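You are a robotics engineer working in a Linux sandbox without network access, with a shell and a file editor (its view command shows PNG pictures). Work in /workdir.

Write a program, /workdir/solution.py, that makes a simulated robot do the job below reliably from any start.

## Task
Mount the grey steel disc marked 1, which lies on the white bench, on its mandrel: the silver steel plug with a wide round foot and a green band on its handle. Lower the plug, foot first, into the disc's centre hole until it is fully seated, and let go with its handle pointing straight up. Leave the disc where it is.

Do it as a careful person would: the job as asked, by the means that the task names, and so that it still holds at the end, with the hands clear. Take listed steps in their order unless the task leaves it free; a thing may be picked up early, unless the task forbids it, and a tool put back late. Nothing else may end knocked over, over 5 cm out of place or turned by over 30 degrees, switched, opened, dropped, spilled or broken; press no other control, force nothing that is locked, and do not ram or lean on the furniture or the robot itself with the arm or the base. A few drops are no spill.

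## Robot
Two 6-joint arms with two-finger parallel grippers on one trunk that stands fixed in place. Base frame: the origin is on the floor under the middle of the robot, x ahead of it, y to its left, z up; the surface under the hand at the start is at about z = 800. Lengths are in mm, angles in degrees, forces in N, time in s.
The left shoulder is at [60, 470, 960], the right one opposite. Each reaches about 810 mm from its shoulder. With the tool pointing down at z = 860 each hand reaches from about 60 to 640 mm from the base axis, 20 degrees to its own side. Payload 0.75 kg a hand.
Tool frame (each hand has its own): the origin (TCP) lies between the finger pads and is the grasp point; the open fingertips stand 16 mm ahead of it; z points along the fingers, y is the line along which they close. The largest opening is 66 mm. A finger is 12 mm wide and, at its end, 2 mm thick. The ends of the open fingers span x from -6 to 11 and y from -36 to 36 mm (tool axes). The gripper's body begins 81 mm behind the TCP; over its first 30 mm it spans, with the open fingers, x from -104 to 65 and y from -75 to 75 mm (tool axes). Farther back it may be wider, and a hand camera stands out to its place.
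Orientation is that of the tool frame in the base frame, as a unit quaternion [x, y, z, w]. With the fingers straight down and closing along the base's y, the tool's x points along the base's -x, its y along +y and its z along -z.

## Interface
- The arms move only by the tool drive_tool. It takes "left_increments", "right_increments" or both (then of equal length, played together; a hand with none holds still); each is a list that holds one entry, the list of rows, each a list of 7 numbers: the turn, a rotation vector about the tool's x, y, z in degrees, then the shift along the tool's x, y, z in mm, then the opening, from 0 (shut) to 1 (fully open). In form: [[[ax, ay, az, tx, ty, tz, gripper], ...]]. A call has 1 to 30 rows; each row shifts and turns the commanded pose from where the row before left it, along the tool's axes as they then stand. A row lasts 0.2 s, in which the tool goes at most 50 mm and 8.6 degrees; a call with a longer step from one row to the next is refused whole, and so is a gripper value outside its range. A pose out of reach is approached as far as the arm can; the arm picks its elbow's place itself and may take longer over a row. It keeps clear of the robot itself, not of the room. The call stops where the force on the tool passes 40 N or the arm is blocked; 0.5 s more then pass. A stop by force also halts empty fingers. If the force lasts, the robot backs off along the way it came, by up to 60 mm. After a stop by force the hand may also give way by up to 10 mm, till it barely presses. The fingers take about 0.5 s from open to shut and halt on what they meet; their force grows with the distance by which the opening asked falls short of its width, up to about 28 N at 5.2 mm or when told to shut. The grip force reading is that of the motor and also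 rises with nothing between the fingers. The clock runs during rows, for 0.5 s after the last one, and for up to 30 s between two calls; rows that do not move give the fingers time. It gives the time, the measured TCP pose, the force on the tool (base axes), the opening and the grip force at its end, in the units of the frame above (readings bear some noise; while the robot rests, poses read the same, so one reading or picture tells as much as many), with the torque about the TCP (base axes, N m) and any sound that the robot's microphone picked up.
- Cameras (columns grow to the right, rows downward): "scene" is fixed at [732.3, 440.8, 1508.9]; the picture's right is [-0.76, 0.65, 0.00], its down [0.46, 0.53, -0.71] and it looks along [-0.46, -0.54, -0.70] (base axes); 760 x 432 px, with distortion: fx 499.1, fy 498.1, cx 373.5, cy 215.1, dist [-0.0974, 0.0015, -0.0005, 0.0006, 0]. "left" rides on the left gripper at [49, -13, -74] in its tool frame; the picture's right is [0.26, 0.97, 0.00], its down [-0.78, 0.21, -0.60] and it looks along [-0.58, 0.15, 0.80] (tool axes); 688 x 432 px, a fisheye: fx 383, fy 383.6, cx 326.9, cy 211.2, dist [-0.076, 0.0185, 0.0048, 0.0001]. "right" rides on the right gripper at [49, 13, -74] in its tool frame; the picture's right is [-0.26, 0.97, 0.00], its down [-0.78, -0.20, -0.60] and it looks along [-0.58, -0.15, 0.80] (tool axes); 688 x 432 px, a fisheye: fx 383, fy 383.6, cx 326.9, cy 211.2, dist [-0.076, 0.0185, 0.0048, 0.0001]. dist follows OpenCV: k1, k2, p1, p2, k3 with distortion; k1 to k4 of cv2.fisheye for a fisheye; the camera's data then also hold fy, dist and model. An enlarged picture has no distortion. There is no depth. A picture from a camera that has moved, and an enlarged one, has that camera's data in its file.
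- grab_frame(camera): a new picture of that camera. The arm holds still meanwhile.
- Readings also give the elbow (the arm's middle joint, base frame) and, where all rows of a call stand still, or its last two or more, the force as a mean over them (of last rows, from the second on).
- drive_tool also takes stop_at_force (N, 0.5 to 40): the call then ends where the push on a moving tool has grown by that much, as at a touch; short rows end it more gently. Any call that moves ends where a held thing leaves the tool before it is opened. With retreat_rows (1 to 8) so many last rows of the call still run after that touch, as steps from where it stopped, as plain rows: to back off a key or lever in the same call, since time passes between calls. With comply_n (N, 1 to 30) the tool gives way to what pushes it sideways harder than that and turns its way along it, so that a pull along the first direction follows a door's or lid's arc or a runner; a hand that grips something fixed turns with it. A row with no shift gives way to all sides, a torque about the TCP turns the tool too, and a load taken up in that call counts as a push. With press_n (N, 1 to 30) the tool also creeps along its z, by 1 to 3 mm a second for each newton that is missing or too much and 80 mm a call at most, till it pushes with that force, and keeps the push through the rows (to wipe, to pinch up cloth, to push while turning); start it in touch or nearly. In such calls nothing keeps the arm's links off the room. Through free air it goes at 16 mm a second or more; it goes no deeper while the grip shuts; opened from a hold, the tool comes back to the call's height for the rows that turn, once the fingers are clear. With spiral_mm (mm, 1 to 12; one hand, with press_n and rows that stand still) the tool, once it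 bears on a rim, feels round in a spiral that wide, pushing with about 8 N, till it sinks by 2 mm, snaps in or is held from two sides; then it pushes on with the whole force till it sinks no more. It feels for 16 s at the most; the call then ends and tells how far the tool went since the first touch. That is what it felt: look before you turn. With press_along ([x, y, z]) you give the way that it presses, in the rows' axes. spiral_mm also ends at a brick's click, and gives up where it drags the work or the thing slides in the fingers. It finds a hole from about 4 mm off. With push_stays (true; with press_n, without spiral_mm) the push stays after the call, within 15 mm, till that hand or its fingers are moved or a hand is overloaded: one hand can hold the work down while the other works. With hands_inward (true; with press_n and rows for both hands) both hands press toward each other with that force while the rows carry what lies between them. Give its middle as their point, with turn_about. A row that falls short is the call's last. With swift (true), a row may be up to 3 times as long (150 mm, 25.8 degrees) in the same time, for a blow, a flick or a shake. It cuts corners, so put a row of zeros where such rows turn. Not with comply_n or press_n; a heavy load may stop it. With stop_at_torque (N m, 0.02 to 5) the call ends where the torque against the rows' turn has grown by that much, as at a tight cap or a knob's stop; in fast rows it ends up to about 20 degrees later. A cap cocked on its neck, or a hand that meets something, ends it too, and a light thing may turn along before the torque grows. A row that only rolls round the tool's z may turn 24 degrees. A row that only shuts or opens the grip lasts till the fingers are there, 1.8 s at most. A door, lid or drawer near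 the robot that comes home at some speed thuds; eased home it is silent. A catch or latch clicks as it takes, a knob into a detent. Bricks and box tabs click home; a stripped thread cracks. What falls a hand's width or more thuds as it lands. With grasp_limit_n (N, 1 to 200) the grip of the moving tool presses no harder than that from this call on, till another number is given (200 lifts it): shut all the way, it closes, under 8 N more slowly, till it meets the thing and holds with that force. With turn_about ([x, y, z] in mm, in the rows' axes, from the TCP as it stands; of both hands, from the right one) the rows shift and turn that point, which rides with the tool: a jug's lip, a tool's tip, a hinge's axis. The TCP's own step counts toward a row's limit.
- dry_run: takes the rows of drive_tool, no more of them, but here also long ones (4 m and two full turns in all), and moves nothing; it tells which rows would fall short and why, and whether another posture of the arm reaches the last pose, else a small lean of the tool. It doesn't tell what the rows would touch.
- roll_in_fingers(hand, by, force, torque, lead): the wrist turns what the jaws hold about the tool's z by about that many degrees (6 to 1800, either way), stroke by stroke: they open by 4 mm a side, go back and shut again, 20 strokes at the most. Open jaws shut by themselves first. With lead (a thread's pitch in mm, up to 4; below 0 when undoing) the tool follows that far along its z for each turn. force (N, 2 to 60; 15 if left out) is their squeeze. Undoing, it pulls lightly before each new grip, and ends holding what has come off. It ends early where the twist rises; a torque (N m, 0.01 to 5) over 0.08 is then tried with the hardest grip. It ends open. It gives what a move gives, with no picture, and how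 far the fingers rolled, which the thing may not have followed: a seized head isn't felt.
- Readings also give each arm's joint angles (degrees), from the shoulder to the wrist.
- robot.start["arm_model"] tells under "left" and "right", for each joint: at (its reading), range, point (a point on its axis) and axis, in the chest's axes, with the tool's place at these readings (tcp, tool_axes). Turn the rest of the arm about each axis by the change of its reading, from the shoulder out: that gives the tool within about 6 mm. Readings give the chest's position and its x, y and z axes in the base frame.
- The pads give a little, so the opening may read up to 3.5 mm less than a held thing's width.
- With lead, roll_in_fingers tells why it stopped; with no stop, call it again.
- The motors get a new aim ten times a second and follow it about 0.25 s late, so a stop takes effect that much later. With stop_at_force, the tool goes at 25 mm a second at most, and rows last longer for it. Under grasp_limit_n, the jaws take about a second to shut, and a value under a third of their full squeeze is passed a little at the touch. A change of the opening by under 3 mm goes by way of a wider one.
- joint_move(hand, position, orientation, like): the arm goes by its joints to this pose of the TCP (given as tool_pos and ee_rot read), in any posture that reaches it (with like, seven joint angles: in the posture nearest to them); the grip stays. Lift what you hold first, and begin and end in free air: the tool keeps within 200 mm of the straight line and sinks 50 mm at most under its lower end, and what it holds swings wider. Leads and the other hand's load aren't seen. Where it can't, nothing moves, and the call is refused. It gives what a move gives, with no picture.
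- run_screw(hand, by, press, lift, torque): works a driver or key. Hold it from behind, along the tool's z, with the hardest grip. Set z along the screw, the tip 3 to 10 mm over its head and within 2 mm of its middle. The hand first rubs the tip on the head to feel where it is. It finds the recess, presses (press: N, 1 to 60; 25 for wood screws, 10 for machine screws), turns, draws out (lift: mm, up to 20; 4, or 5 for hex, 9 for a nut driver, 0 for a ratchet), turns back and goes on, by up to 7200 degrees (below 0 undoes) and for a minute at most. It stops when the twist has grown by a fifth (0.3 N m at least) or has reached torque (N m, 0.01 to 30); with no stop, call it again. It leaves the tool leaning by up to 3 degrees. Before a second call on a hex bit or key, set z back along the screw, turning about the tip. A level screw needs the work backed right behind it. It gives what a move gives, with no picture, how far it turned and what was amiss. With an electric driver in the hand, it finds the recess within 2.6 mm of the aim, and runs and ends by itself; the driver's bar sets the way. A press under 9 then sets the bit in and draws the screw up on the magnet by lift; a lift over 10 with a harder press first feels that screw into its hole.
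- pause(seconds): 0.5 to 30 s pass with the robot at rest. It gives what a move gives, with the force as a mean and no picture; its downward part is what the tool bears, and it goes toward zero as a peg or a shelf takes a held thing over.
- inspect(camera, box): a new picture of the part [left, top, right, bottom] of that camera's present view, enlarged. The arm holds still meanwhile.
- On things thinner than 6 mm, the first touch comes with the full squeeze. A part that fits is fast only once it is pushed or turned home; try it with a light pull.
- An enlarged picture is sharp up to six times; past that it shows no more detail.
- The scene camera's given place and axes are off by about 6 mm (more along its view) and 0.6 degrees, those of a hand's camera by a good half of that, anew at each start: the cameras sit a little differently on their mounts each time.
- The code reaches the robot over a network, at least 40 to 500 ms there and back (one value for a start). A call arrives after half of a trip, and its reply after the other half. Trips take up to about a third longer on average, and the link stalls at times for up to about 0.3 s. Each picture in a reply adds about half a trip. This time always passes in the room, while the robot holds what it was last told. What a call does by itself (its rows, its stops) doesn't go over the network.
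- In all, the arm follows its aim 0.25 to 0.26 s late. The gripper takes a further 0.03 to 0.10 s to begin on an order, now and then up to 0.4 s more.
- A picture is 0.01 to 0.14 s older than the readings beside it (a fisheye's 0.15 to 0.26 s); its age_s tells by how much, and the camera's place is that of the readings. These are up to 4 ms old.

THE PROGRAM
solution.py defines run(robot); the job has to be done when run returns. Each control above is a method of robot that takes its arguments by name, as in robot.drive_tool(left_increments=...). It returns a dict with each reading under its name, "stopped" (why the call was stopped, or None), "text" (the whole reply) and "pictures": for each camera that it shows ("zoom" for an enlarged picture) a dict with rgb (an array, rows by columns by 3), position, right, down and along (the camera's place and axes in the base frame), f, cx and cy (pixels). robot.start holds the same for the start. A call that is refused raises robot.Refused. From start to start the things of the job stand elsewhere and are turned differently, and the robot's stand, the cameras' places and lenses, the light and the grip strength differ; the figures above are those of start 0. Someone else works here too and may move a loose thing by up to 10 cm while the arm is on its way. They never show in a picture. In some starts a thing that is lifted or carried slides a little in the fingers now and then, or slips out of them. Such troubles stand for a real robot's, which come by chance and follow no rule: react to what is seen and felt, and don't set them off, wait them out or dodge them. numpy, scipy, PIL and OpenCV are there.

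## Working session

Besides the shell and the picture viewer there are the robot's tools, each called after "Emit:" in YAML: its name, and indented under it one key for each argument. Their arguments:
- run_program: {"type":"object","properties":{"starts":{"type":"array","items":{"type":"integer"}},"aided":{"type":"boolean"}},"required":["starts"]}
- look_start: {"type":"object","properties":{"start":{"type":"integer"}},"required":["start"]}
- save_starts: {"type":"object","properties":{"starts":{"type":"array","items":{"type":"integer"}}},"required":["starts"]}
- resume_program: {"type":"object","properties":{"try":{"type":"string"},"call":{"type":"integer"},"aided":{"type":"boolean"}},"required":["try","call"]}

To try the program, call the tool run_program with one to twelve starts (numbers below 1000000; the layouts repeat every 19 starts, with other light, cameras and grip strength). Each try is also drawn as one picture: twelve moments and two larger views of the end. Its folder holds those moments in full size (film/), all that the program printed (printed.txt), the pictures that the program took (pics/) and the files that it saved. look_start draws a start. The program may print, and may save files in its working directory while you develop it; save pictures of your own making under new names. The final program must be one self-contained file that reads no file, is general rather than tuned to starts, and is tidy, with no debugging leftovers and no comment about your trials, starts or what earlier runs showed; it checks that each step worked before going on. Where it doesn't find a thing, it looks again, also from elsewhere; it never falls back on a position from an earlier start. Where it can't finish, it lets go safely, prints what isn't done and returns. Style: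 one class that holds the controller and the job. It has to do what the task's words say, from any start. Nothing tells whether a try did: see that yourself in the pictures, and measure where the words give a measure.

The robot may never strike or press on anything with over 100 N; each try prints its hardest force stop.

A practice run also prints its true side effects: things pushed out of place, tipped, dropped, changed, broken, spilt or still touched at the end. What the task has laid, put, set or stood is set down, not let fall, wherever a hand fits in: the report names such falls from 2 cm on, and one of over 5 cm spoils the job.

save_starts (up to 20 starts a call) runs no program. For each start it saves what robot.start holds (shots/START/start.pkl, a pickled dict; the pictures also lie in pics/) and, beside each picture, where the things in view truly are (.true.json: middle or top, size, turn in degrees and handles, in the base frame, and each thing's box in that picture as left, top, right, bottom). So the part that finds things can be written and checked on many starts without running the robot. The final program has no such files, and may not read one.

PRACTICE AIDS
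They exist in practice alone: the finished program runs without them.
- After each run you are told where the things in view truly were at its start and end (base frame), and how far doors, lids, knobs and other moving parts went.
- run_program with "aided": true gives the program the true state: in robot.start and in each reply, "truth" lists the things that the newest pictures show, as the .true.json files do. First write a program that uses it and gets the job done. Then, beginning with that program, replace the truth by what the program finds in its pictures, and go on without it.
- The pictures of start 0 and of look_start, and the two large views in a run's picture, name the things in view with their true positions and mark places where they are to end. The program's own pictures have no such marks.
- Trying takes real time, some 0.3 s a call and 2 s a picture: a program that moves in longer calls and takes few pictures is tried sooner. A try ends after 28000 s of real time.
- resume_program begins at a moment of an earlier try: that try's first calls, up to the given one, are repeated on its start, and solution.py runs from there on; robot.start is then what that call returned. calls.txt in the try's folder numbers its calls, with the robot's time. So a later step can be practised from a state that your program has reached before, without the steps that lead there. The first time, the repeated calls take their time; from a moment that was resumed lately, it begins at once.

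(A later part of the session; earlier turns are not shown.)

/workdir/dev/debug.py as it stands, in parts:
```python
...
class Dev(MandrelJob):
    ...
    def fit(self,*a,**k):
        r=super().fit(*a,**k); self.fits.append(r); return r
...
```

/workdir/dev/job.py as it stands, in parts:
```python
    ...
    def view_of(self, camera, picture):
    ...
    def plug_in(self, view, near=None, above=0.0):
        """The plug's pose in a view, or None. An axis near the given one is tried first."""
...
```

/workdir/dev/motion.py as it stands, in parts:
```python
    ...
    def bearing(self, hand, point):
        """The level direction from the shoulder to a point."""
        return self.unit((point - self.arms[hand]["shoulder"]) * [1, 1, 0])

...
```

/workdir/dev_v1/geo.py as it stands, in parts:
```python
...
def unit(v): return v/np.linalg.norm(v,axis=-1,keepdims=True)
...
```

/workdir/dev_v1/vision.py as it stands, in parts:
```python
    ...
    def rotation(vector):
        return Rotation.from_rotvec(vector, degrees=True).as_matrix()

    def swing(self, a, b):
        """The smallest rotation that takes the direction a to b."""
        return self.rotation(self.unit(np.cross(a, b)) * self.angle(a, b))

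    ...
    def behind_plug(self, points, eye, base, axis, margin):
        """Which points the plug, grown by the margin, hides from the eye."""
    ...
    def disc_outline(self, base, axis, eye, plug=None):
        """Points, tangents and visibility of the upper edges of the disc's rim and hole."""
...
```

View /tmp/m.png

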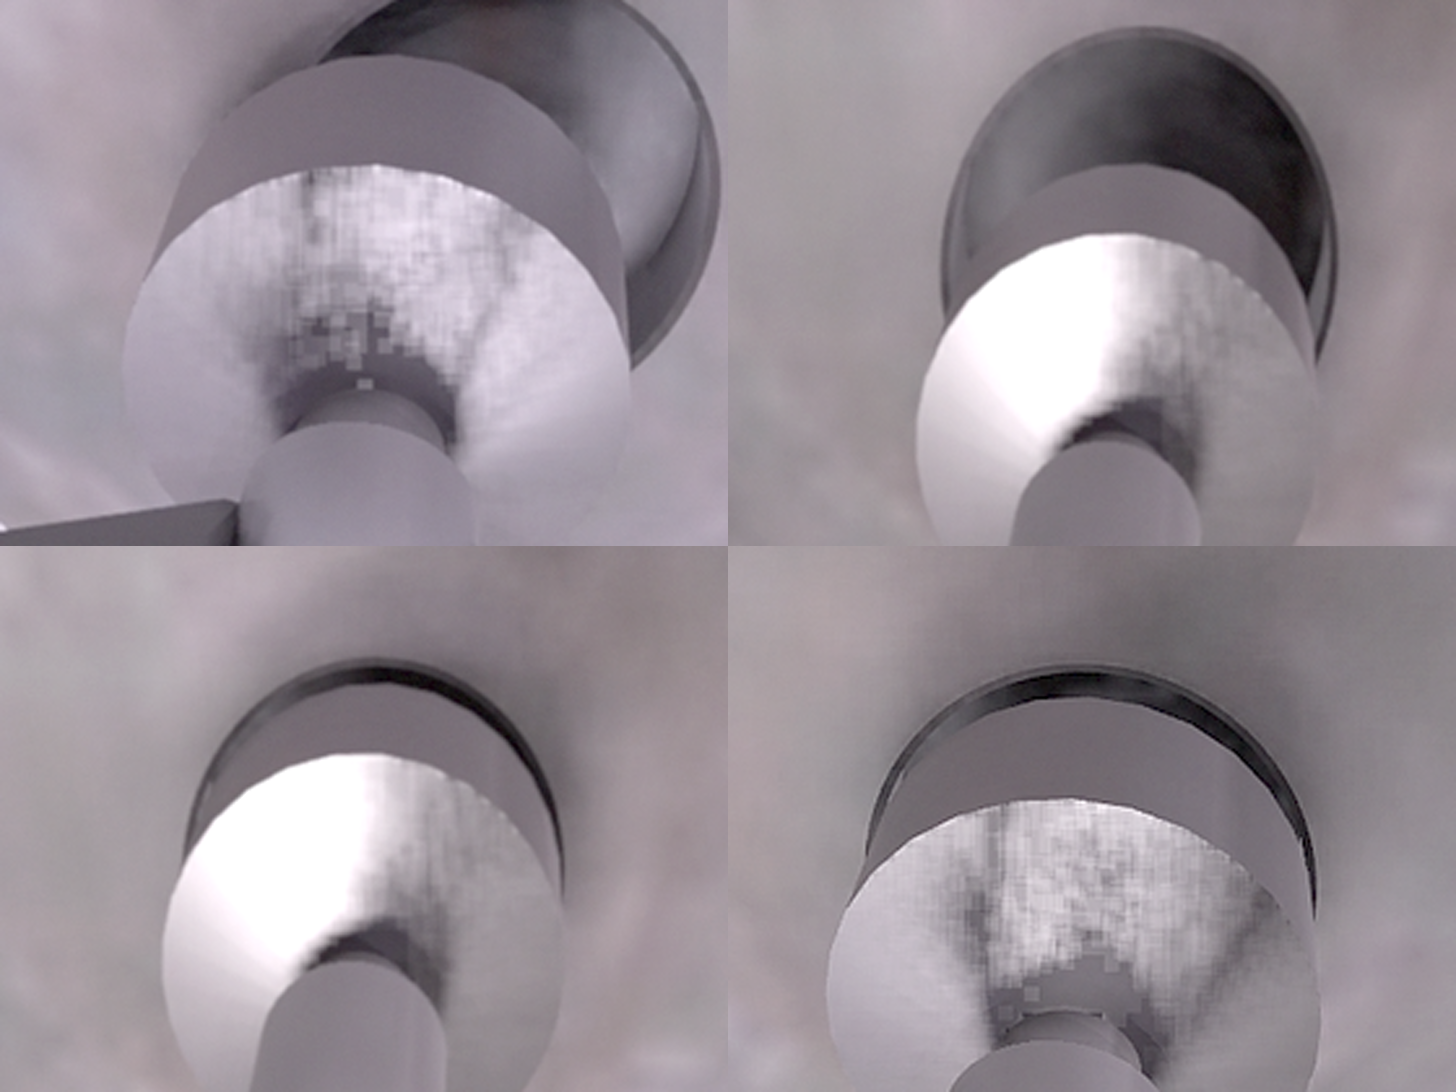

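```bash
cd /workdir && cat > dev/rep.py <<'E'
import pickle,sys,numpy as np,cv2
from scipy.spatial.transform import Rotation
src=''.join(open(f'/workdir/dev/{n}.py').read() for n in ('head','motion','vision','job'))
ns={}; exec(src,ns); Job=ns['MandrelJob']
np.set_printoptions(precision=1,suppress=True,linewidth=200)
class R:
    def __init__(s,start): s.start=start
def load(run):
    start,log,m=pickle.load(open(f'/workdir/runs/{run}/log.pkl','rb'))
    return Job(R(start)),log
def view_at(j,log,c):
    ctl,k,r,prev=log[c-1]
    j.now.update(prev); j.now.update({a:b for a,b in r.items() if a.startswith(j.HANDS)})
    name=list(r['pictures'])[0]
    return j.view_of(k['camera'],r['pictures'][name]),{t['name']:t for t in r.get('truth',[])}
E
cat > /tmp/a.py <<'E'
import sys; sys.path.insert(0,'/workdir/dev')
from rep import *
tw={'011_start0':([-3.9,-2.1,1.7],3.2,36,100),'011_start4':([.1,-2.6,0],6.4,46,118),'011_start2':([1.3,-1.5,-.8],9,23,41),'011_start1':([-1.6,-2.7,1],4,30,52)}
for run,(t,rise,c0,c1) in tw.items():
    j,log=load(run); j.twist['left']=j.rotation(np.array(t,float)); j.rise['left']=rise
    rows=[]
    for c in range(c0,c1+1):
        if log[c-1][0]!='inspect': continue
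        v,tr=view_at(j,log,c)
        p=j.plug_in(v,None,19)
        if p is None or 'steel disc' not in tr: continue
        true=np.array(tr['bore plug']['centre'])-tr['steel disc']['centre']
        if np.linalg.norm(true[:2])>25: continue
        out=j.bearing('left',p[0]); side=np.cross(j.UP,out); B=np.array([out,side,j.UP])
        d0=(p[0]-true*[1,1,0]-(true[2]-48)*j.UP,j.UP)
        res=[]
        for mode in ('none',0,.5,1):
            def outline(b,a,e):
                pts,tg,seen=j.disc_outline(b,a,e,p)
                if mode=='none': seen[200:]=False
                else:
                    rad=pts[200:]-b; rad=j.unit(rad-np.outer(rad@a,a))
                    pts[200:]=b+(17+mode)*a+(27.2+mode)*rad
                return pts,tg,seen
            d,h,s=j.fit(v,outline,d0,6,(20,8,2))
            rel=p[0]+57*p[1]-d[0]; rel=j.swing(d[1],j.UP)@rel
            res.append([*(B@(rel-true-9*j.UP)),*np.degrees(B@d[1])[:2],h])
        rows.append(res)
        print(run,c,true,' | '.join(str(np.array(x)) for x in res))
    print(np.mean(rows,0))
E
python3 /tmp/a.py | cut -c1-200
```

```text
011_start0 36 [ -4. -10.  80.] [ 0.4 -0.1 -1.  -0.   0.4 59. ] | [ 2.  -1.2 -1.3 -0.5  0.8 84. ] | [ 1.1 -0.8 -1.2 -0.2  0.6 88. ] | [-0.   0.1 -1.   0.1  0.3 84. ]
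011_start0 40 [-2.  4. 71.] [-1.7 -0.2 -1.1  0.2  0.3 53. ] | [-1.7 -0.2 -1.1  0.2  0.3 53. ] | [-1.7 -0.2 -1.1  0.2  0.3 53. ] | [-1.7 -0.2 -1.1  0.2  0.3 53. ]
011_start0 43 [ 0.  0. 72.] [-1.3  0.4 -1.   0.   0.3 51. ] | [ 1.2  0.8 -1.  -0.9  0.1 66. ] | [ 0.6  0.9 -1.  -0.7  0.  70. ] | [-1.   0.3 -1.  -0.   0.3 57. ]
011_start0 46 [-2.  1. 72.] [-1.5 -0.7 -1.1  0.1  0.3 54. ] | [-1.5 -0.7 -1.1  0.1  0.3 54. ] | [-1.5 -0.7 -1.1  0.1  0.3 54. ] | [-1.5 -0.7 -1.1  0.1  0.3 54. ]
011_start0 49 [ 1.  0. 72.] [-1.8 -0.1 -0.6  0.2  0.2 53. ] | [ 1.4 -0.  -0.6 -0.9  0.2 71. ] | [ 0.8  0.4 -0.6 -0.7  0.1 74. ] | [ 0.2  0.2 -0.6 -0.5  0.1 74. ]
011_start0 53 [-2.  2. 71.] [-1.9 -0.5 -0.9  0.1  0.3 53. ] | [-1.9 -0.5 -0.9  0.1  0.3 53. ] | [-1.9 -0.5 -0.9  0.1  0.3 53. ] | [-1.9 -0.5 -0.9  0.1  0.3 53. ]
011_start0 55 [ 1.  0. 73.] [-1.8 -0.1 -0.9  0.2  0.3 53. ] | [ 1.1 -0.1 -0.9 -0.8  0.3 71. ] | [ 0.5  0.3 -0.9 -0.6  0.1 76. ] | [-0.1  0.2 -0.9 -0.4  0.1 76. ]
011_start0 57 [-2.  1. 72.] [-1.6 -0.  -1.   0.2  0.3 53. ] | [-1.6 -0.  -1.   0.2  0.3 53. ] | [-1.6 -0.  -1.   0.2  0.3 53. ] | [-1.6 -0.  -1.   0.2  0.3 53. ]
011_start0 59 [ 1.  0. 72.] [-1.8 -0.1 -0.4  0.1  0.3 52. ] | [-0.4  0.2 -0.4 -0.3  0.2 69. ] | [-0.6  1.3 -0.4 -0.2 -0.3 70. ] | [-1.4  0.7 -0.4  0.  -0.  68. ]
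011_start0 63 [ 0.  1. 73.] [-1.2 -0.6 -1.   0.1  0.3 52. ] | [ 0.5  1.2 -1.1 -0.5 -0.4 68. ] | [ 0.3  0.5 -1.  -0.5 -0.1 67. ] | [-0.8  0.2 -1.  -0.1 -0.  66. ]
011_start0 65 [-2.  1. 72.] [-1.1 -0.9 -1.2  0.1  0.3 52. ] | [-1.1 -0.9 -1.2  0.1  0.3 52. ] | [-1.1 -0.9 -1.2  0.1  0.3 52. ] | [-1.1 -0.9 -1.2  0.1  0.3 52. ]
011_start0 67 [ 0.  1. 70.] [-1.4 -0.1 -0.3  0.1  0.2 50. ] | [ 0.4  1.5 -0.4 -0.5 -0.4 65. ] | [ 0.4  0.8 -0.3 -0.6 -0.1 66. ] | [ 0.   0.3 -0.3 -0.4  0.1 61. ]
011_start0 70 [-3.  0. 72.] [-1.1 -0.5 -1.2  0.1  0.2 53. ] | [-1.1 -0.5 -1.2  0.1  0.2 53. ] | [-1.1 -0.5 -1.2  0.1  0.2 53. ] | [-1.1 -0.5 -1.2  0.1  0.2 53. ]
011_start0 74 [ 0.  1. 71.] [-2.5 -0.4 -1.   0.3  0.3 51. ] | [ 0.3  0.7 -0.9 -0.7 -0.1 62. ] | [-2.1 -0.4 -1.   0.1  0.3 51. ] | [-2.  -0.4 -1.   0.1  0.3 51. ]
011_start0 78 [ 0.  0. 72.] [-0.7 -0.4 -0.5  0.1  0.3 53. ] | [ 1.3 -1.3 -0.5 -0.6  0.6 71. ] | [ 0.5 -1.2 -0.5 -0.4  0.6 71. ] | [-0.2 -1.  -0.5 -0.1  0.5 67. ]
011_start0 80 [-2.  2. 72.] [-1.6 -0.  -0.4  0.2  0.3 55. ] | [-1.6 -0.  -0.4  0.2  0.3 55. ] | [-1.6 -0.  -0.4  0.2  0.3 55. ] | [-1.6 -0.  -0.4  0.2  0.3 55. ]
011_start0 82 [ 1.  1. 72.] [-1.3 -0.2 -0.7  0.   0.2 51. ] | [ 0.4  1.6 -0.8 -0.5 -0.4 71. ] | [ 0.3  0.8 -0.7 -0.5 -0.1 71. ] | [-0.   0.2 -0.7 -0.4  0.1 72. ]
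011_start0 85 [-3. -1. 72.] [-0.8  0.2 -0.6  0.1  0.2 55. ] | [ 1.1 -0.6 -0.6 -0.6  0.5 66. ] | [ 0.7 -0.  -0.5 -0.5  0.3 64. ] | [-0.8  0.2 -0.6  0.1  0.2 55. ]
011_start0 87 [-1.  2. 72.] [-1.6 -0.4 -0.8  0.2  0.2 53. ] | [-1.7 -0.4 -0.8  0.2  0.2 53. ] | [-1.7 -0.4 -0.8  0.2  0.2 53. ] | [-1.7 -0.4 -0.8  0.2  0.2 53. ]
011_start0 89 [ 0.  0. 65.] [-1.9 -0.4 -1.   0.3  0.2 44. ] | [-1.9 -0.4 -1.   0.3  0.2 44. ] | [-1.9 -0.4 -1.   0.3  0.2 44. ] | [-1.9 -0.4 -1.   0.3  0.2 44. ]
011_start0 94 [-2.  2. 61.] [-1.7 -0.6 -0.7  0.3  0.2 43. ] | [-1.7 -0.6 -0.7  0.3  0.2 43. ] | [-1.7 -0.6 -0.7  0.3  0.2 43. ] | [-1.7 -0.6 -0.7  0.3  0.2 43. ]
011_start0 97 [ 5. -5. 67.] [-1.1  1.  -0.7  0.1  0.1 47. ] | [ 1.4  0.9 -0.8 -0.8  0.2 68. ] | [ 0.8  1.2 -0.8 -0.5  0.1 72. ] | [ 0.2  1.3 -0.7 -0.3  0.  83. ]
[[-1.4 -0.2 -0.8  0.1  0.3 51.8]
 [-0.2 -0.  -0.8 -0.3  0.2 61.1]
 [-0.6 -0.  -0.8 -0.2  0.2 61.5]
 [-1.  -0.1 -0.8 -0.   0.2 60.3]]
011_start4 46 [ 9. -1. 75.] [-1.8 -0.3 -0.7  0.6 -0.2 99. ] | [  2.1   0.4  -1.   -0.9  -0.4 116. ] | [  1.4   0.   -0.9  -0.7  -0.3 120. ] | [  0.7  -0.2  -0.9  -0.4  -0.2 132. ]
011_start4 48 [-5.  1. 71.] [-1.8  0.1 -0.7  0.6 -0.3 97. ] | [-1.8  0.1 -0.7  0.6 -0.3 97. ] | [-1.8  0.1 -0.7  0.6 -0.3 97. ] | [-1.8  0.1 -0.7  0.6 -0.3 97. ]
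011_start4 51 [ 0.  0. 71.] [-2.2  0.2 -0.9  0.7 -0.2 97. ] | [  1.6   0.7  -0.8  -0.8  -0.4 105. ] | [ 1.   0.4 -0.8 -0.6 -0.3 99. ] | [-2.2  0.2 -0.9  0.7 -0.2 97. ]
011_start4 54 [-4.  0. 72.] [ -2.4   0.1  -1.2   0.6  -0.3 100. ] | [ -2.4   0.1  -1.2   0.6  -0.3 100. ] | [ -2.4   0.1  -1.2   0.6  -0.3 100. ] | [ -2.4   0.1  -1.2   0.6  -0.3 100. ]
011_start4 58 [ 1. -1. 71.] [-2.   0.3 -0.8  0.6 -0.3 98. ] | [  1.7   0.4  -0.8  -0.9  -0.3 112. ] | [  1.1   0.2  -0.8  -0.6  -0.2 113. ] | [  0.4   0.3  -0.7  -0.4  -0.3 111. ]
011_start4 61 [-3.  1. 71.] [-2.3 -0.1 -0.6  0.6 -0.3 99. ] | [-2.3 -0.1 -0.6  0.6 -0.3 99. ] | [-2.3 -0.1 -0.6  0.6 -0.3 99. ] | [-2.3 -0.1 -0.6  0.6 -0.3 99. ]
011_start4 64 [ 1.  0. 71.] [-2.2 -0.5 -1.1  0.7 -0.2 96. ] | [  1.8  -0.6  -1.1  -0.9  -0.2 109. ] | [  1.2  -0.3  -1.   -0.7  -0.3 110. ] | [  0.5  -0.4  -1.   -0.4  -0.2 110. ]
011_start4 66 [-3.  2. 73.] [-2.4 -0.1 -1.2  0.5 -0.2 98. ] | [-2.4 -0.1 -1.2  0.5 -0.2 98. ] | [-2.4 -0.1 -1.2  0.5 -0.2 98. ] | [-2.4 -0.1 -1.2  0.5 -0.2 98. ]
011_start4 69 [ 1.  0. 73.] [-2.4 -0.3 -1.1  0.7 -0.2 98. ] | [  1.6  -0.2  -1.   -0.9  -0.2 112. ] | [  1.   -0.1  -1.   -0.7  -0.3 113. ] | [  0.3  -0.2  -1.   -0.4  -0.2 110. ]
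011_start4 73 [-4.  1. 71.] [-2.3  0.1 -0.5  0.6 -0.3 97. ] | [-2.3  0.1 -0.5  0.6 -0.3 97. ] | [-2.3  0.1 -0.5  0.6 -0.3 97. ] | [-2.3  0.1 -0.5  0.6 -0.3 97. ]
011_start4 75 [ 1. -1. 71.] [-2.8  0.3 -0.8  0.7 -0.3 96. ] | [  1.2   0.1  -0.8  -0.9  -0.1 109. ] | [  0.6   0.3  -0.7  -0.7  -0.2 109. ] | [ -0.1   0.4  -0.7  -0.4  -0.3 104. ]
011_start4 79 [-1.  1. 72.] [-2.5  0.3 -0.7  0.6 -0.2 98. ] | [-2.5  0.3 -0.7  0.6 -0.2 98. ] | [-2.5  0.3 -0.7  0.6 -0.2 98. ] | [-2.5  0.3 -0.7  0.6 -0.2 98. ]
011_start4 81 [-2.  0. 71.] [-2.6 -0.  -0.9  0.7 -0.2 95. ] | [-2.6 -0.  -0.9  0.7 -0.2 95. ] | [-2.6 -0.  -0.9  0.7 -0.2 95. ] | [-2.6 -0.  -0.9  0.7 -0.2 95. ]
011_start4 83 [ 1. -2. 72.] [-2.6  0.5 -1.1  0.7 -0.3 94. ] | [  1.6   0.3  -1.1  -1.   -0.1 108. ] | [  0.9   0.1  -1.1  -0.7  -0.1 111. ] | [  0.2   0.3  -1.1  -0.4  -0.2 108. ]
011_start4 87 [-3.  0. 72.] [-2.7 -0.1 -0.6  0.6 -0.3 96. ] | [-2.7 -0.1 -0.6  0.6 -0.3 96. ] | [-2.7 -0.1 -0.6  0.6 -0.3 96. ] | [-2.7 -0.1 -0.6  0.6 -0.3 96. ]
011_start4 90 [ 1. -1. 72.] [-2.8  0.2 -1.1  0.8 -0.2 94. ] | [  1.5  -0.1  -1.   -0.9  -0.1 106. ] | [  0.8   0.1  -1.   -0.7  -0.1 106. ] | [  0.1   0.2  -0.9  -0.4  -0.2 102. ]
011_start4 94 [-3.  1. 71.] [-2.5  0.  -0.9  0.7 -0.2 95. ] | [-2.5  0.  -0.9  0.7 -0.2 95. ] | [-2.5  0.  -0.9  0.7 -0.2 95. ] | [-2.5  0.  -0.9  0.7 -0.2 95. ]
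011_start4 96 [ 2. -1. 71.] [-2.8  0.4 -0.2  0.7 -0.2 93. ] | [  1.3   0.1  -0.2  -1.   -0.1 106. ] | [  0.6   0.3  -0.2  -0.7  -0.2 107. ] | [ -0.1   0.3  -0.2  -0.4  -0.1 106. ]
011_start4 100 [-3.  1. 72.] [-2.2  0.  -0.8  0.7 -0.2 96. ] | [-2.2  0.  -0.8  0.7 -0.2 96. ] | [-2.2  0.  -0.8  0.7 -0.2 96. ] | [-2.2  0.  -0.8  0.7 -0.2 96. ]
011_start4 104 [ 2.  0. 72.] [-2.8 -0.3 -0.8  0.7 -0.3 92. ] | [  1.4  -0.6  -0.8  -1.   -0.1 106. ] | [  0.7  -0.3  -0.8  -0.7  -0.2 108. ] | [ -0.1  -0.4  -0.8  -0.4  -0.2 107. ]
011_start4 108 [-4.  1. 71.] [-1.9  0.  -0.7  0.6 -0.2 96. ] | [-1.9  0.  -0.7  0.6 -0.2 96. ] | [-1.9  0.  -0.7  0.6 -0.2 96. ] | [-1.9  0.  -0.7  0.6 -0.2 96. ]
011_start4 112 [ 0. -1. 71.] [-2.6  0.7 -0.4  0.8 -0.3 94. ] | [  1.4   0.2  -0.3  -0.9  -0.1 100. ] | [-2.6  0.7 -0.4  0.8 -0.3 94. ] | [-2.6  0.7 -0.4  0.8 -0.3 93. ]
011_start4 114 [ 1.  0. 58.] [-2.5 -0.2 -0.6  0.9 -0.3 84. ] | [-2.5 -0.2 -0.6  0.9 -0.3 84. ] | [-2.5 -0.2 -0.6  0.9 -0.3 84. ] | [-2.5 -0.2 -0.6  0.9 -0.3 84. ]
011_start4 116 [ 2. -1. 55.] [-3.1  0.3 -0.9  1.  -0.3 80. ] | [-3.1  0.3 -0.9  1.  -0.3 80. ] | [-3.1  0.3 -0.9  1.  -0.3 80. ] | [-3.1  0.3 -0.9  1.  -0.3 80. ]
011_start4 118 [ 2. -1. 55.] [-1.6  0.2 -1.   0.5 -0.2 80. ] | [-1.7  0.2 -1.   0.5 -0.2 80. ] | [-1.6  0.2 -1.   0.5 -0.2 80. ] | [-1.7  0.2 -1.   0.5 -0.2 80. ]
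[[ -2.4   0.1  -0.8   0.7  -0.2  94.5]
 [ -0.6   0.1  -0.8  -0.   -0.2 100. ]
 [ -1.1   0.1  -0.8   0.1  -0.2 100. ]
 [ -1.4   0.1  -0.8   0.3  -0.2  99.6]]
011_start2 23 [-16.  -3.  81.] [-0.4 -0.3 -0.7  0.   0.1 88. ] | [-0.4 -0.3 -0.7  0.   0.1 88. ] | [-0.4 -0.3 -0.7  0.   0.1 88. ] | [-0.4 -0.3 -0.7  0.   0.1 88. ]
011_start2 25 [-1.  1. 79.] [-0.5  0.1 -1.   0.1  0.1 83. ] | [ 2.6  0.8 -1.1 -0.9 -0.2 89. ] | [ 1.5  0.7 -1.  -0.6 -0.2 91. ] | [ 0.5  0.3 -1.  -0.2 -0.  90. ]
011_start2 29 [-3.  2. 72.] [-1.3 -0.5 -0.3  0.2  0.1 85. ] | [-1.3 -0.5 -0.3  0.2  0.1 85. ] | [-1.3 -0.5 -0.3  0.2  0.1 85. ] | [-1.3 -0.5 -0.3  0.2  0.1 85. ]
011_start2 33 [-2.  2. 69.] [-0.8 -0.5 -0.6  0.2  0.1 85. ] | [-0.8 -0.5 -0.6  0.2  0.1 85. ] | [-0.8 -0.5 -0.6  0.2  0.1 85. ] | [-0.8 -0.5 -0.6  0.2  0.1 85. ]
011_start2 37 [-1.  0. 70.] [-1.3 -0.1 -0.3  0.2  0.1 85. ] | [-1.3 -0.1 -0.3  0.2  0.1 85. ] | [-1.3 -0.1 -0.3  0.2  0.1 85. ] | [-1.3 -0.1 -0.3  0.2  0.1 85. ]
011_start2 39 [ 0.  0. 58.] [-1.2 -0.4 -0.5  0.3  0.1 85. ] | [-1.2 -0.4 -0.5  0.3  0.1 85. ] | [-1.2 -0.4 -0.5  0.3  0.1 85. ] | [-1.2 -0.4 -0.5  0.3  0.1 85. ]
011_start2 41 [ 0.  0. 49.] [-0.6 -0.6 -1.1  0.3  0.2 80. ] | [-0.6 -0.6 -1.1  0.3  0.2 80. ] | [-0.6 -0.6 -1.1  0.3  0.2 80. ] | [-0.6 -0.6 -1.1  0.3  0.2 80. ]
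[[-0.9 -0.3 -0.6  0.2  0.1 84.4]
 [-0.4 -0.2 -0.7  0.1  0.  85.3]
 [-0.6 -0.3 -0.6  0.1  0.1 85.6]
 [-0.7 -0.3 -0.6  0.2  0.1 85.4]]
011_start1 39 [ 9. -2. 78.] [-1.9 -0.2 -0.8 -0.6  0.1 58. ] | [ 0.9  0.9 -0.9 -1.6 -0.3 83. ] | [ 0.4  0.3 -0.9 -1.4 -0.1 82. ] | [-0.2  0.2 -0.9 -1.2 -0.1 98. ]
011_start1 40 [ 8. -2. 78.] [-1.3  0.2 -0.8 -0.5  0.1 58. ] | [ 1.7  1.3 -1.  -1.6 -0.3 82. ] | [ 1.2  0.7 -0.9 -1.5 -0.1 82. ] | [ 0.5  0.7 -0.9 -1.2 -0.1 98. ]
011_start1 44 [-4.  1. 72.] [-1.6 -0.8 -0.5 -0.4  0.  58. ] | [-1.6 -0.8 -0.5 -0.4  0.  58. ] | [-1.6 -0.8 -0.5 -0.4  0.  58. ] | [-1.6 -0.8 -0.5 -0.4  0.  58. ]
011_start1 46 [-1.  0. 72.] [-1.7  0.1 -1.1 -0.4  0.1 54. ] | [ 1.4  0.6 -1.  -1.7 -0.1 68. ] | [ 0.9  0.8 -1.  -1.4 -0.2 68. ] | [-1.6  0.1 -1.1 -0.5  0.1 54. ]
011_start1 48 [-1.  1. 60.] [-2.9 -1.3 -0.9  0.1  0.1 39. ] | [-2.9 -1.3 -0.9  0.1  0.1 39. ] | [-2.9 -1.3 -0.9  0.1  0.1 39. ] | [-2.9 -1.3 -0.9  0.1  0.1 39. ]
011_start1 51 [ 0.  0. 49.] [-1.6 -0.1 -0.8 -0.1 -0.1 27. ] | [-1.6 -0.1 -0.8 -0.1 -0.1 27. ] | [-1.6 -0.1 -0.8 -0.1 -0.1 27. ] | [-1.6 -0.1 -0.8 -0.1 -0.1 27. ]
[[-1.8 -0.3 -0.8 -0.3  0.1 49. ]
 [-0.4  0.1 -0.8 -0.9 -0.1 59.5]
 [-0.6 -0.1 -0.8 -0.8 -0.  59.3]
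 [-1.2 -0.2 -0.8 -0.5  0.  62.3]]
```

```bash
cd /workdir && cat > /tmp/a.py <<'E'
import sys; sys.path.insert(0,'/workdir/dev')
from rep import *
tw={'011_start0':([-3.9,-2.1,1.7],3.2,36,100),'011_start4':([.1,-2.6,0],6.4,46,118),'011_start2':([1.3,-1.5,-.8],9,23,41),'011_start1':([-1.6,-2.7,1],4,30,52)}
modes=[('sil',96.5,1),('sil',96.5,2),('sil',96.5,0),('top',95.5,0),('top',96.,0),('top',96.5,0),('top',97.5,0)]
for run,(t,rise,c0,c1) in tw.items():
    j,log=load(run); j.twist['left']=j.rotation(np.array(t,float)); j.rise['left']=rise
    rows=[]
    for c in range(c0,c1+1):
        if log[c-1][0]!='inspect': continue
        v,tr=view_at(j,log,c)
        p=j.plug_in(v,None,19)
        if p is None or 'steel disc' not in tr: continue
        true=np.array(tr['bore plug']['centre'])-tr['steel disc']['centre']
        if np.linalg.norm(true[:2])>25: continue
        out=j.bearing('left',p[0]); side=np.cross(j.UP,out); B=np.array([out,side,j.UP])
        d0=(p[0]-true*[1,1,0]-(true[2]-48)*j.UP,j.UP)
        res=[]
        for kind,R_,ch in modes:
          r2=[]
          for hole in (0,1):
            def outline(b,a,e):
                j.DISC_RADIUS,j.CHAMFER=R_,ch
                pts,tg,seen=j.disc_outline(b,a,e,p)
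                rad=pts[200:]-b; rad=j.unit(rad-np.outer(rad@a,a))
                pts[200:]=b+(18)*a+(28.2)*rad
                seen=~j.behind_plug(pts,e,*p,1.5)
                if not hole: seen[200:]=False
                return pts,tg,seen
            d,h,s=j.fit(v,outline,d0,6,(20,8,2))
            rel=p[0]+57*p[1]-d[0]; rel=j.swing(d[1],j.UP)@rel
            r2+=[*(B@(rel-true-9*j.UP))[[0,2]],np.degrees(B@d[1])[0],h]
          res.append(r2)
        rows.append(res)
    rows=np.array(rows); sel=rows[:,0,7]>rows[:,0,3]+5
    print(run,sel.sum()); 
    for m,a in zip(modes,rows[sel].mean(0)): print('  ',m,np.round(a,2).tolist())
E
python3 /tmp/a.py | cut -c1-200; cat shots/0/pics/*scene*.true.json | head -c 1500
```

```text
011_start0 13
   ('sil', 96.5, 1) [-1.31, -0.74, 0.12, 52.31, -0.02, -0.71, -0.35, 76.38]
   ('sil', 96.5, 2) [-2.19, -1.76, 0.5, 52.23, 0.45, -1.69, -0.49, 75.77]
   ('sil', 96.5, 0) [-0.51, 0.28, -0.23, 52.54, -0.46, 0.26, -0.23, 76.0]
   ('top', 95.5, 0) [0.25, -0.93, -0.24, 52.54, -0.2, -0.93, -0.08, 77.08]
   ('top', 96.0, 0) [-0.13, -0.33, -0.23, 52.54, -0.33, -0.33, -0.16, 76.38]
   ('top', 96.5, 0) [-0.51, 0.28, -0.23, 52.54, -0.46, 0.26, -0.23, 76.0]
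   ('top', 97.5, 0) [-1.24, 1.49, -0.24, 52.46, -0.75, 1.47, -0.38, 73.69]
011_start4 12
   ('sil', 96.5, 1) [-2.47, -0.82, 0.7, 95.75, 0.18, -0.74, -0.39, 116.33]
   ('sil', 96.5, 2) [-2.47, -1.82, 0.7, 95.67, 0.57, -1.72, -0.56, 116.5]
   ('sil', 96.5, 0) [-2.47, 0.18, 0.7, 95.75, -0.21, 0.25, -0.23, 115.92]
   ('top', 95.5, 0) [-1.68, -1.55, 0.7, 95.75, -0.0, -1.49, -0.02, 119.0]
   ('top', 96.0, 0) [-2.08, -0.68, 0.7, 95.83, -0.1, -0.62, -0.13, 117.58]
   ('top', 96.5, 0) [-2.47, 0.18, 0.7, 95.75, -0.21, 0.25, -0.23, 115.92]
   ('top', 97.5, 0) [-3.25, 1.92, 0.7, 95.83, -0.42, 2.0, -0.44, 113.67]
011_start2 1
   ('sil', 96.5, 1) [-0.52, -0.97, 0.12, 83.0, 0.49, -0.99, -0.23, 94.0]
   ('sil', 96.5, 2) [-0.61, -1.97, 0.16, 83.0, 0.77, -1.99, -0.32, 94.0]
   ('sil', 96.5, 0) [-0.22, 0.03, 0.02, 84.0, 0.16, 0.03, -0.12, 94.0]
   ('top', 95.5, 0) [0.5, -1.64, 0.03, 84.0, 0.21, -1.63, 0.13, 93.0]
   ('top', 96.0, 0) [0.17, -0.81, 0.01, 84.0, 0.2, -0.8, -0.0, 94.0]
   ('top', 96.5, 0) [-0.22, 0.03, 0.02, 84.0, 0.16, 0.03, -0.12, 94.0]
   ('top', 97.5, 0) [-0.97, 1.69, 0.01, 84.0, 0.18, 1.67, -0.37, 94.0]
011_start1 3
   ('sil', 96.5, 1) [-1.63, -0.89, -0.54, 56.67, 0.22, -0.92, -1.21, 90.67]
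   ('sil', 96.5, 2) [-2.27, -1.88, -0.28, 56.0, 0.66, -1.91, -1.38, 91.0]
   ('sil', 96.5, 0) [-0.78, 0.1, -0.88, 56.33, -0.21, 0.07, -1.06, 90.33]
   ('top', 95.5, 0) [-0.18, -1.16, -0.85, 56.33, -0.02, -1.16, -0.9, 91.33]
   ('top', 96.0, 0) [-0.5, -0.53, -0.85, 56.33, -0.11, -0.55, -0.98, 90.67]
   ('top', 96.5, 0) [-0.78, 0.1, -0.88, 56.33, -0.21, 0.07, -1.06, 90.33]
   ('top', 97.5, 0) [-1.56, 1.37, -0.85, 56.33, -0.39, 1.33, -1.25, 81.33]
{"time_s": 0.0, "things": [{"name": "bore plug", "centre": [528.0, -78.0, 857.0], "size": [54.0, 54.0, 115.0], "yaw": -118.0, "tilt": 0, "foot_top_z": [800.0, 915.0], "box": [252, 245, 285, 304]}, {"name": "bore of disc one", "top": [467.0, 187.0, 800.0], "size": [54.0, 54.0], "yaw": 102.0}, {"name": "steel disc", "centre": [467.0, 187.0, 809.0], "size": [193.0, 193.0, 18.0], "yaw": 135.0, "tilt": 0, "foot_top_z": [800.0, 818.0], "box": [333, 317, 461, 437]}]}
```

```bash
cd /workdir && cat dev/places.py; grep -n "" runs/011_start4/calls.txt | sed -n 114,120p | cut -c1-150; cat > solution.py <<'E'
def run(robot):
    def tr(r): return [(t['name'],t['centre'],t['tilt']) for t in r.get('truth',[]) if t['name']=='bore plug']
    print(tr(robot.grab_frame(camera='left')))
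    robot.drive_tool(left_increments=[[[0,0,0,0,0,0,1.0]]*5])
    print(tr(robot.grab_frame(camera='left')))
    robot.pause(seconds=2)
    print(tr(robot.grab_frame(camera='left')))
E
python3 - <<'E'
import json,glob
for s in range(19):
    t={x['name']:x for x in json.load(open(glob.glob(f'/workdir/shots/{s}/pics/*scene*.true.json')[0]))['things']}
    print(s,t.get('bore plug',{}).get('centre'),t['steel disc']['centre'])
E
```

```text
import sys; sys.argv=['x']
src=open('/workdir/dev/an.py').read().split("if __name__")[0]; exec(src)
import json,glob
ims=[]
for i in range(19):
    st=pickle.load(open(f'/workdir/shots/{i}/start.pkl','rb')); M=MandrelJob(types.SimpleNamespace(start=st))
    t=json.load(open(sorted(glob.glob(f'/workdir/shots/{i}/pics/*scene*.true.json'))[0])); t=t['things'] if isinstance(t,dict) else t
    d={x['name']:x for x in t}; p=np.array([*d['bore plug']['centre'][:2],800]); M.disc=np.array([*d['steel disc']['centre'][:2],800])
    M.bench_view=v=M.view_of('scene',st['pictures']['scene']); im=v['rgb'][...,::-1].copy()
    h=M.nearer_hand(p); sl=not M.can_lift(h,p); q=M.free_place(h,p,sl)
    print(i,'direct' if M.can_lift('left',p) else '      ',h,'slide' if sl else 'lift ',p[:2],'->',q[:2],[round(M.radius(x,q)) for x in M.HANDS],'pass',round(M.passes_disc(p,q)-96.5),'tilts',M.reaching_tilt(h,p),M.reaching_tilt(h,q),round(M.lifting_tilt(h,p)),round(M.lifting_tilt('left',q)),round(M.lifting_tilt('left',M.disc)))
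    a=np.linspace(0,6.28,40); c=q+27*np.c_[np.cos(a),np.sin(a),0*a]
    cv2.polylines(im,[np.int32(M.project(v,c))],True,(0,0,255),1); cv2.line(im,tuple(np.int32(M.project(v,p))),tuple(np.int32(M.project(v,q))),(0,0,255))
    cv2.putText(im,str(i),(110,110),0,1,(0,0,255),2); ims.append(im[80:432,100:560])
ims.append(0*ims[0]); cv2.imwrite('/tmp/m.png',np.vstack([np.hstack(ims[k:k+4]) for k in range(0,20,4)]))
114:114 166.8 s inspect
115:115 169.8 s drive_tool
116:116 170.1 s inspect
117:117 173.2 s drive_tool
118:118 173.5 s inspect
119:119 176.6 s drive_tool
120:120 176.8 s inspect
0 [528.0, -78.0, 857.0] [467.0, 187.0, 809.0]
1 [407.0, 35.0, 857.0] [452.0, 293.0, 809.0]
2 [387.0, 9.0, 857.0] [558.0, 245.0, 809.0]
3 [452.0, -60.0, 857.0] [423.0, 244.0, 809.0]
4 [445.0, -142.0, 857.0] [521.0, 309.0, 809.0]
5 [595.0, -98.0, 857.0] [461.0, 95.0, 809.0]
6 [581.0, 5.0, 857.0] [394.0, 197.0, 809.0]
7 [577.0, -106.0, 857.0] [395.0, 137.0, 809.0]
8 [411.0, -5.0, 857.0] [422.0, 164.0, 809.0]
9 [501.0, -97.0, 857.0] [529.0, 136.0, 809.0]
10 [479.0, -217.0, 857.0] [509.0, 85.0, 809.0]
11 [560.0, -102.0, 857.0] [497.0, 179.0, 809.0]
12 [360.0, -47.0, 857.0] [414.0, 180.0, 809.0]
13 [420.0, -52.0, 857.0] [427.0, 159.0, 809.0]
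14 [517.0, -186.0, 857.0] [442.0, 212.0, 809.0]
15 [581.0, 50.0, 857.0] [465.0, 289.0, 809.0]
16 [530.0, -115.0, 857.0] [523.0, 125.0, 809.0]
17 [486.0, -51.0, 857.0] [382.0, 134.0, 809.0]
18 [543.0, -42.0, 857.0] [460.0, 173.0, 809.0]
```

Emit:
resume_program:
  try: "011_start4"
  call: 118
  aided: true

```text
start 4: the program ran to its end; ended at 176 s after 5 calls; force stops 0; side effects: none; picture: runs/012_start4/film.png
truly, at the start (base frame, mm): bore plug middle [445.0, -142.0, 857.0], turned 140.0 degrees; bore of disc one top [521.0, 309.0, 800.0], turned -5.0 degrees; steel disc middle [521.0, 309.0, 809.0], turned 29.0 degrees
truly, at the end (base frame, mm): bore plug middle [564.0, 296.0, 832.0], turned -116.0 degrees; bore of disc one top [521.0, 309.0, 800.0], turned -5.0 degrees; steel disc middle [521.0, 309.0, 809.0], turned 29.0 degrees; lot card middle [330.0, -630.0, 800.0]; rusty disc middle [850.0, 92.0, 809.0], turned -157.0 degrees; ink pad middle [450.0, -640.0, 808.0], turned 0.0 degrees
truly, parts that move: demagnetiser switch turns from 8 (shut) to -8 (open) degrees: 8 at the start, 8 to 8 on the way, 8 at the end
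[('bore plug', [524.0, 308.0, 874.0], 11)]
[('bore plug', [564.0, 296.0, 832.0], 84)]
[('bore plug', [564.0, 296.0, 832.0], 84)]
```

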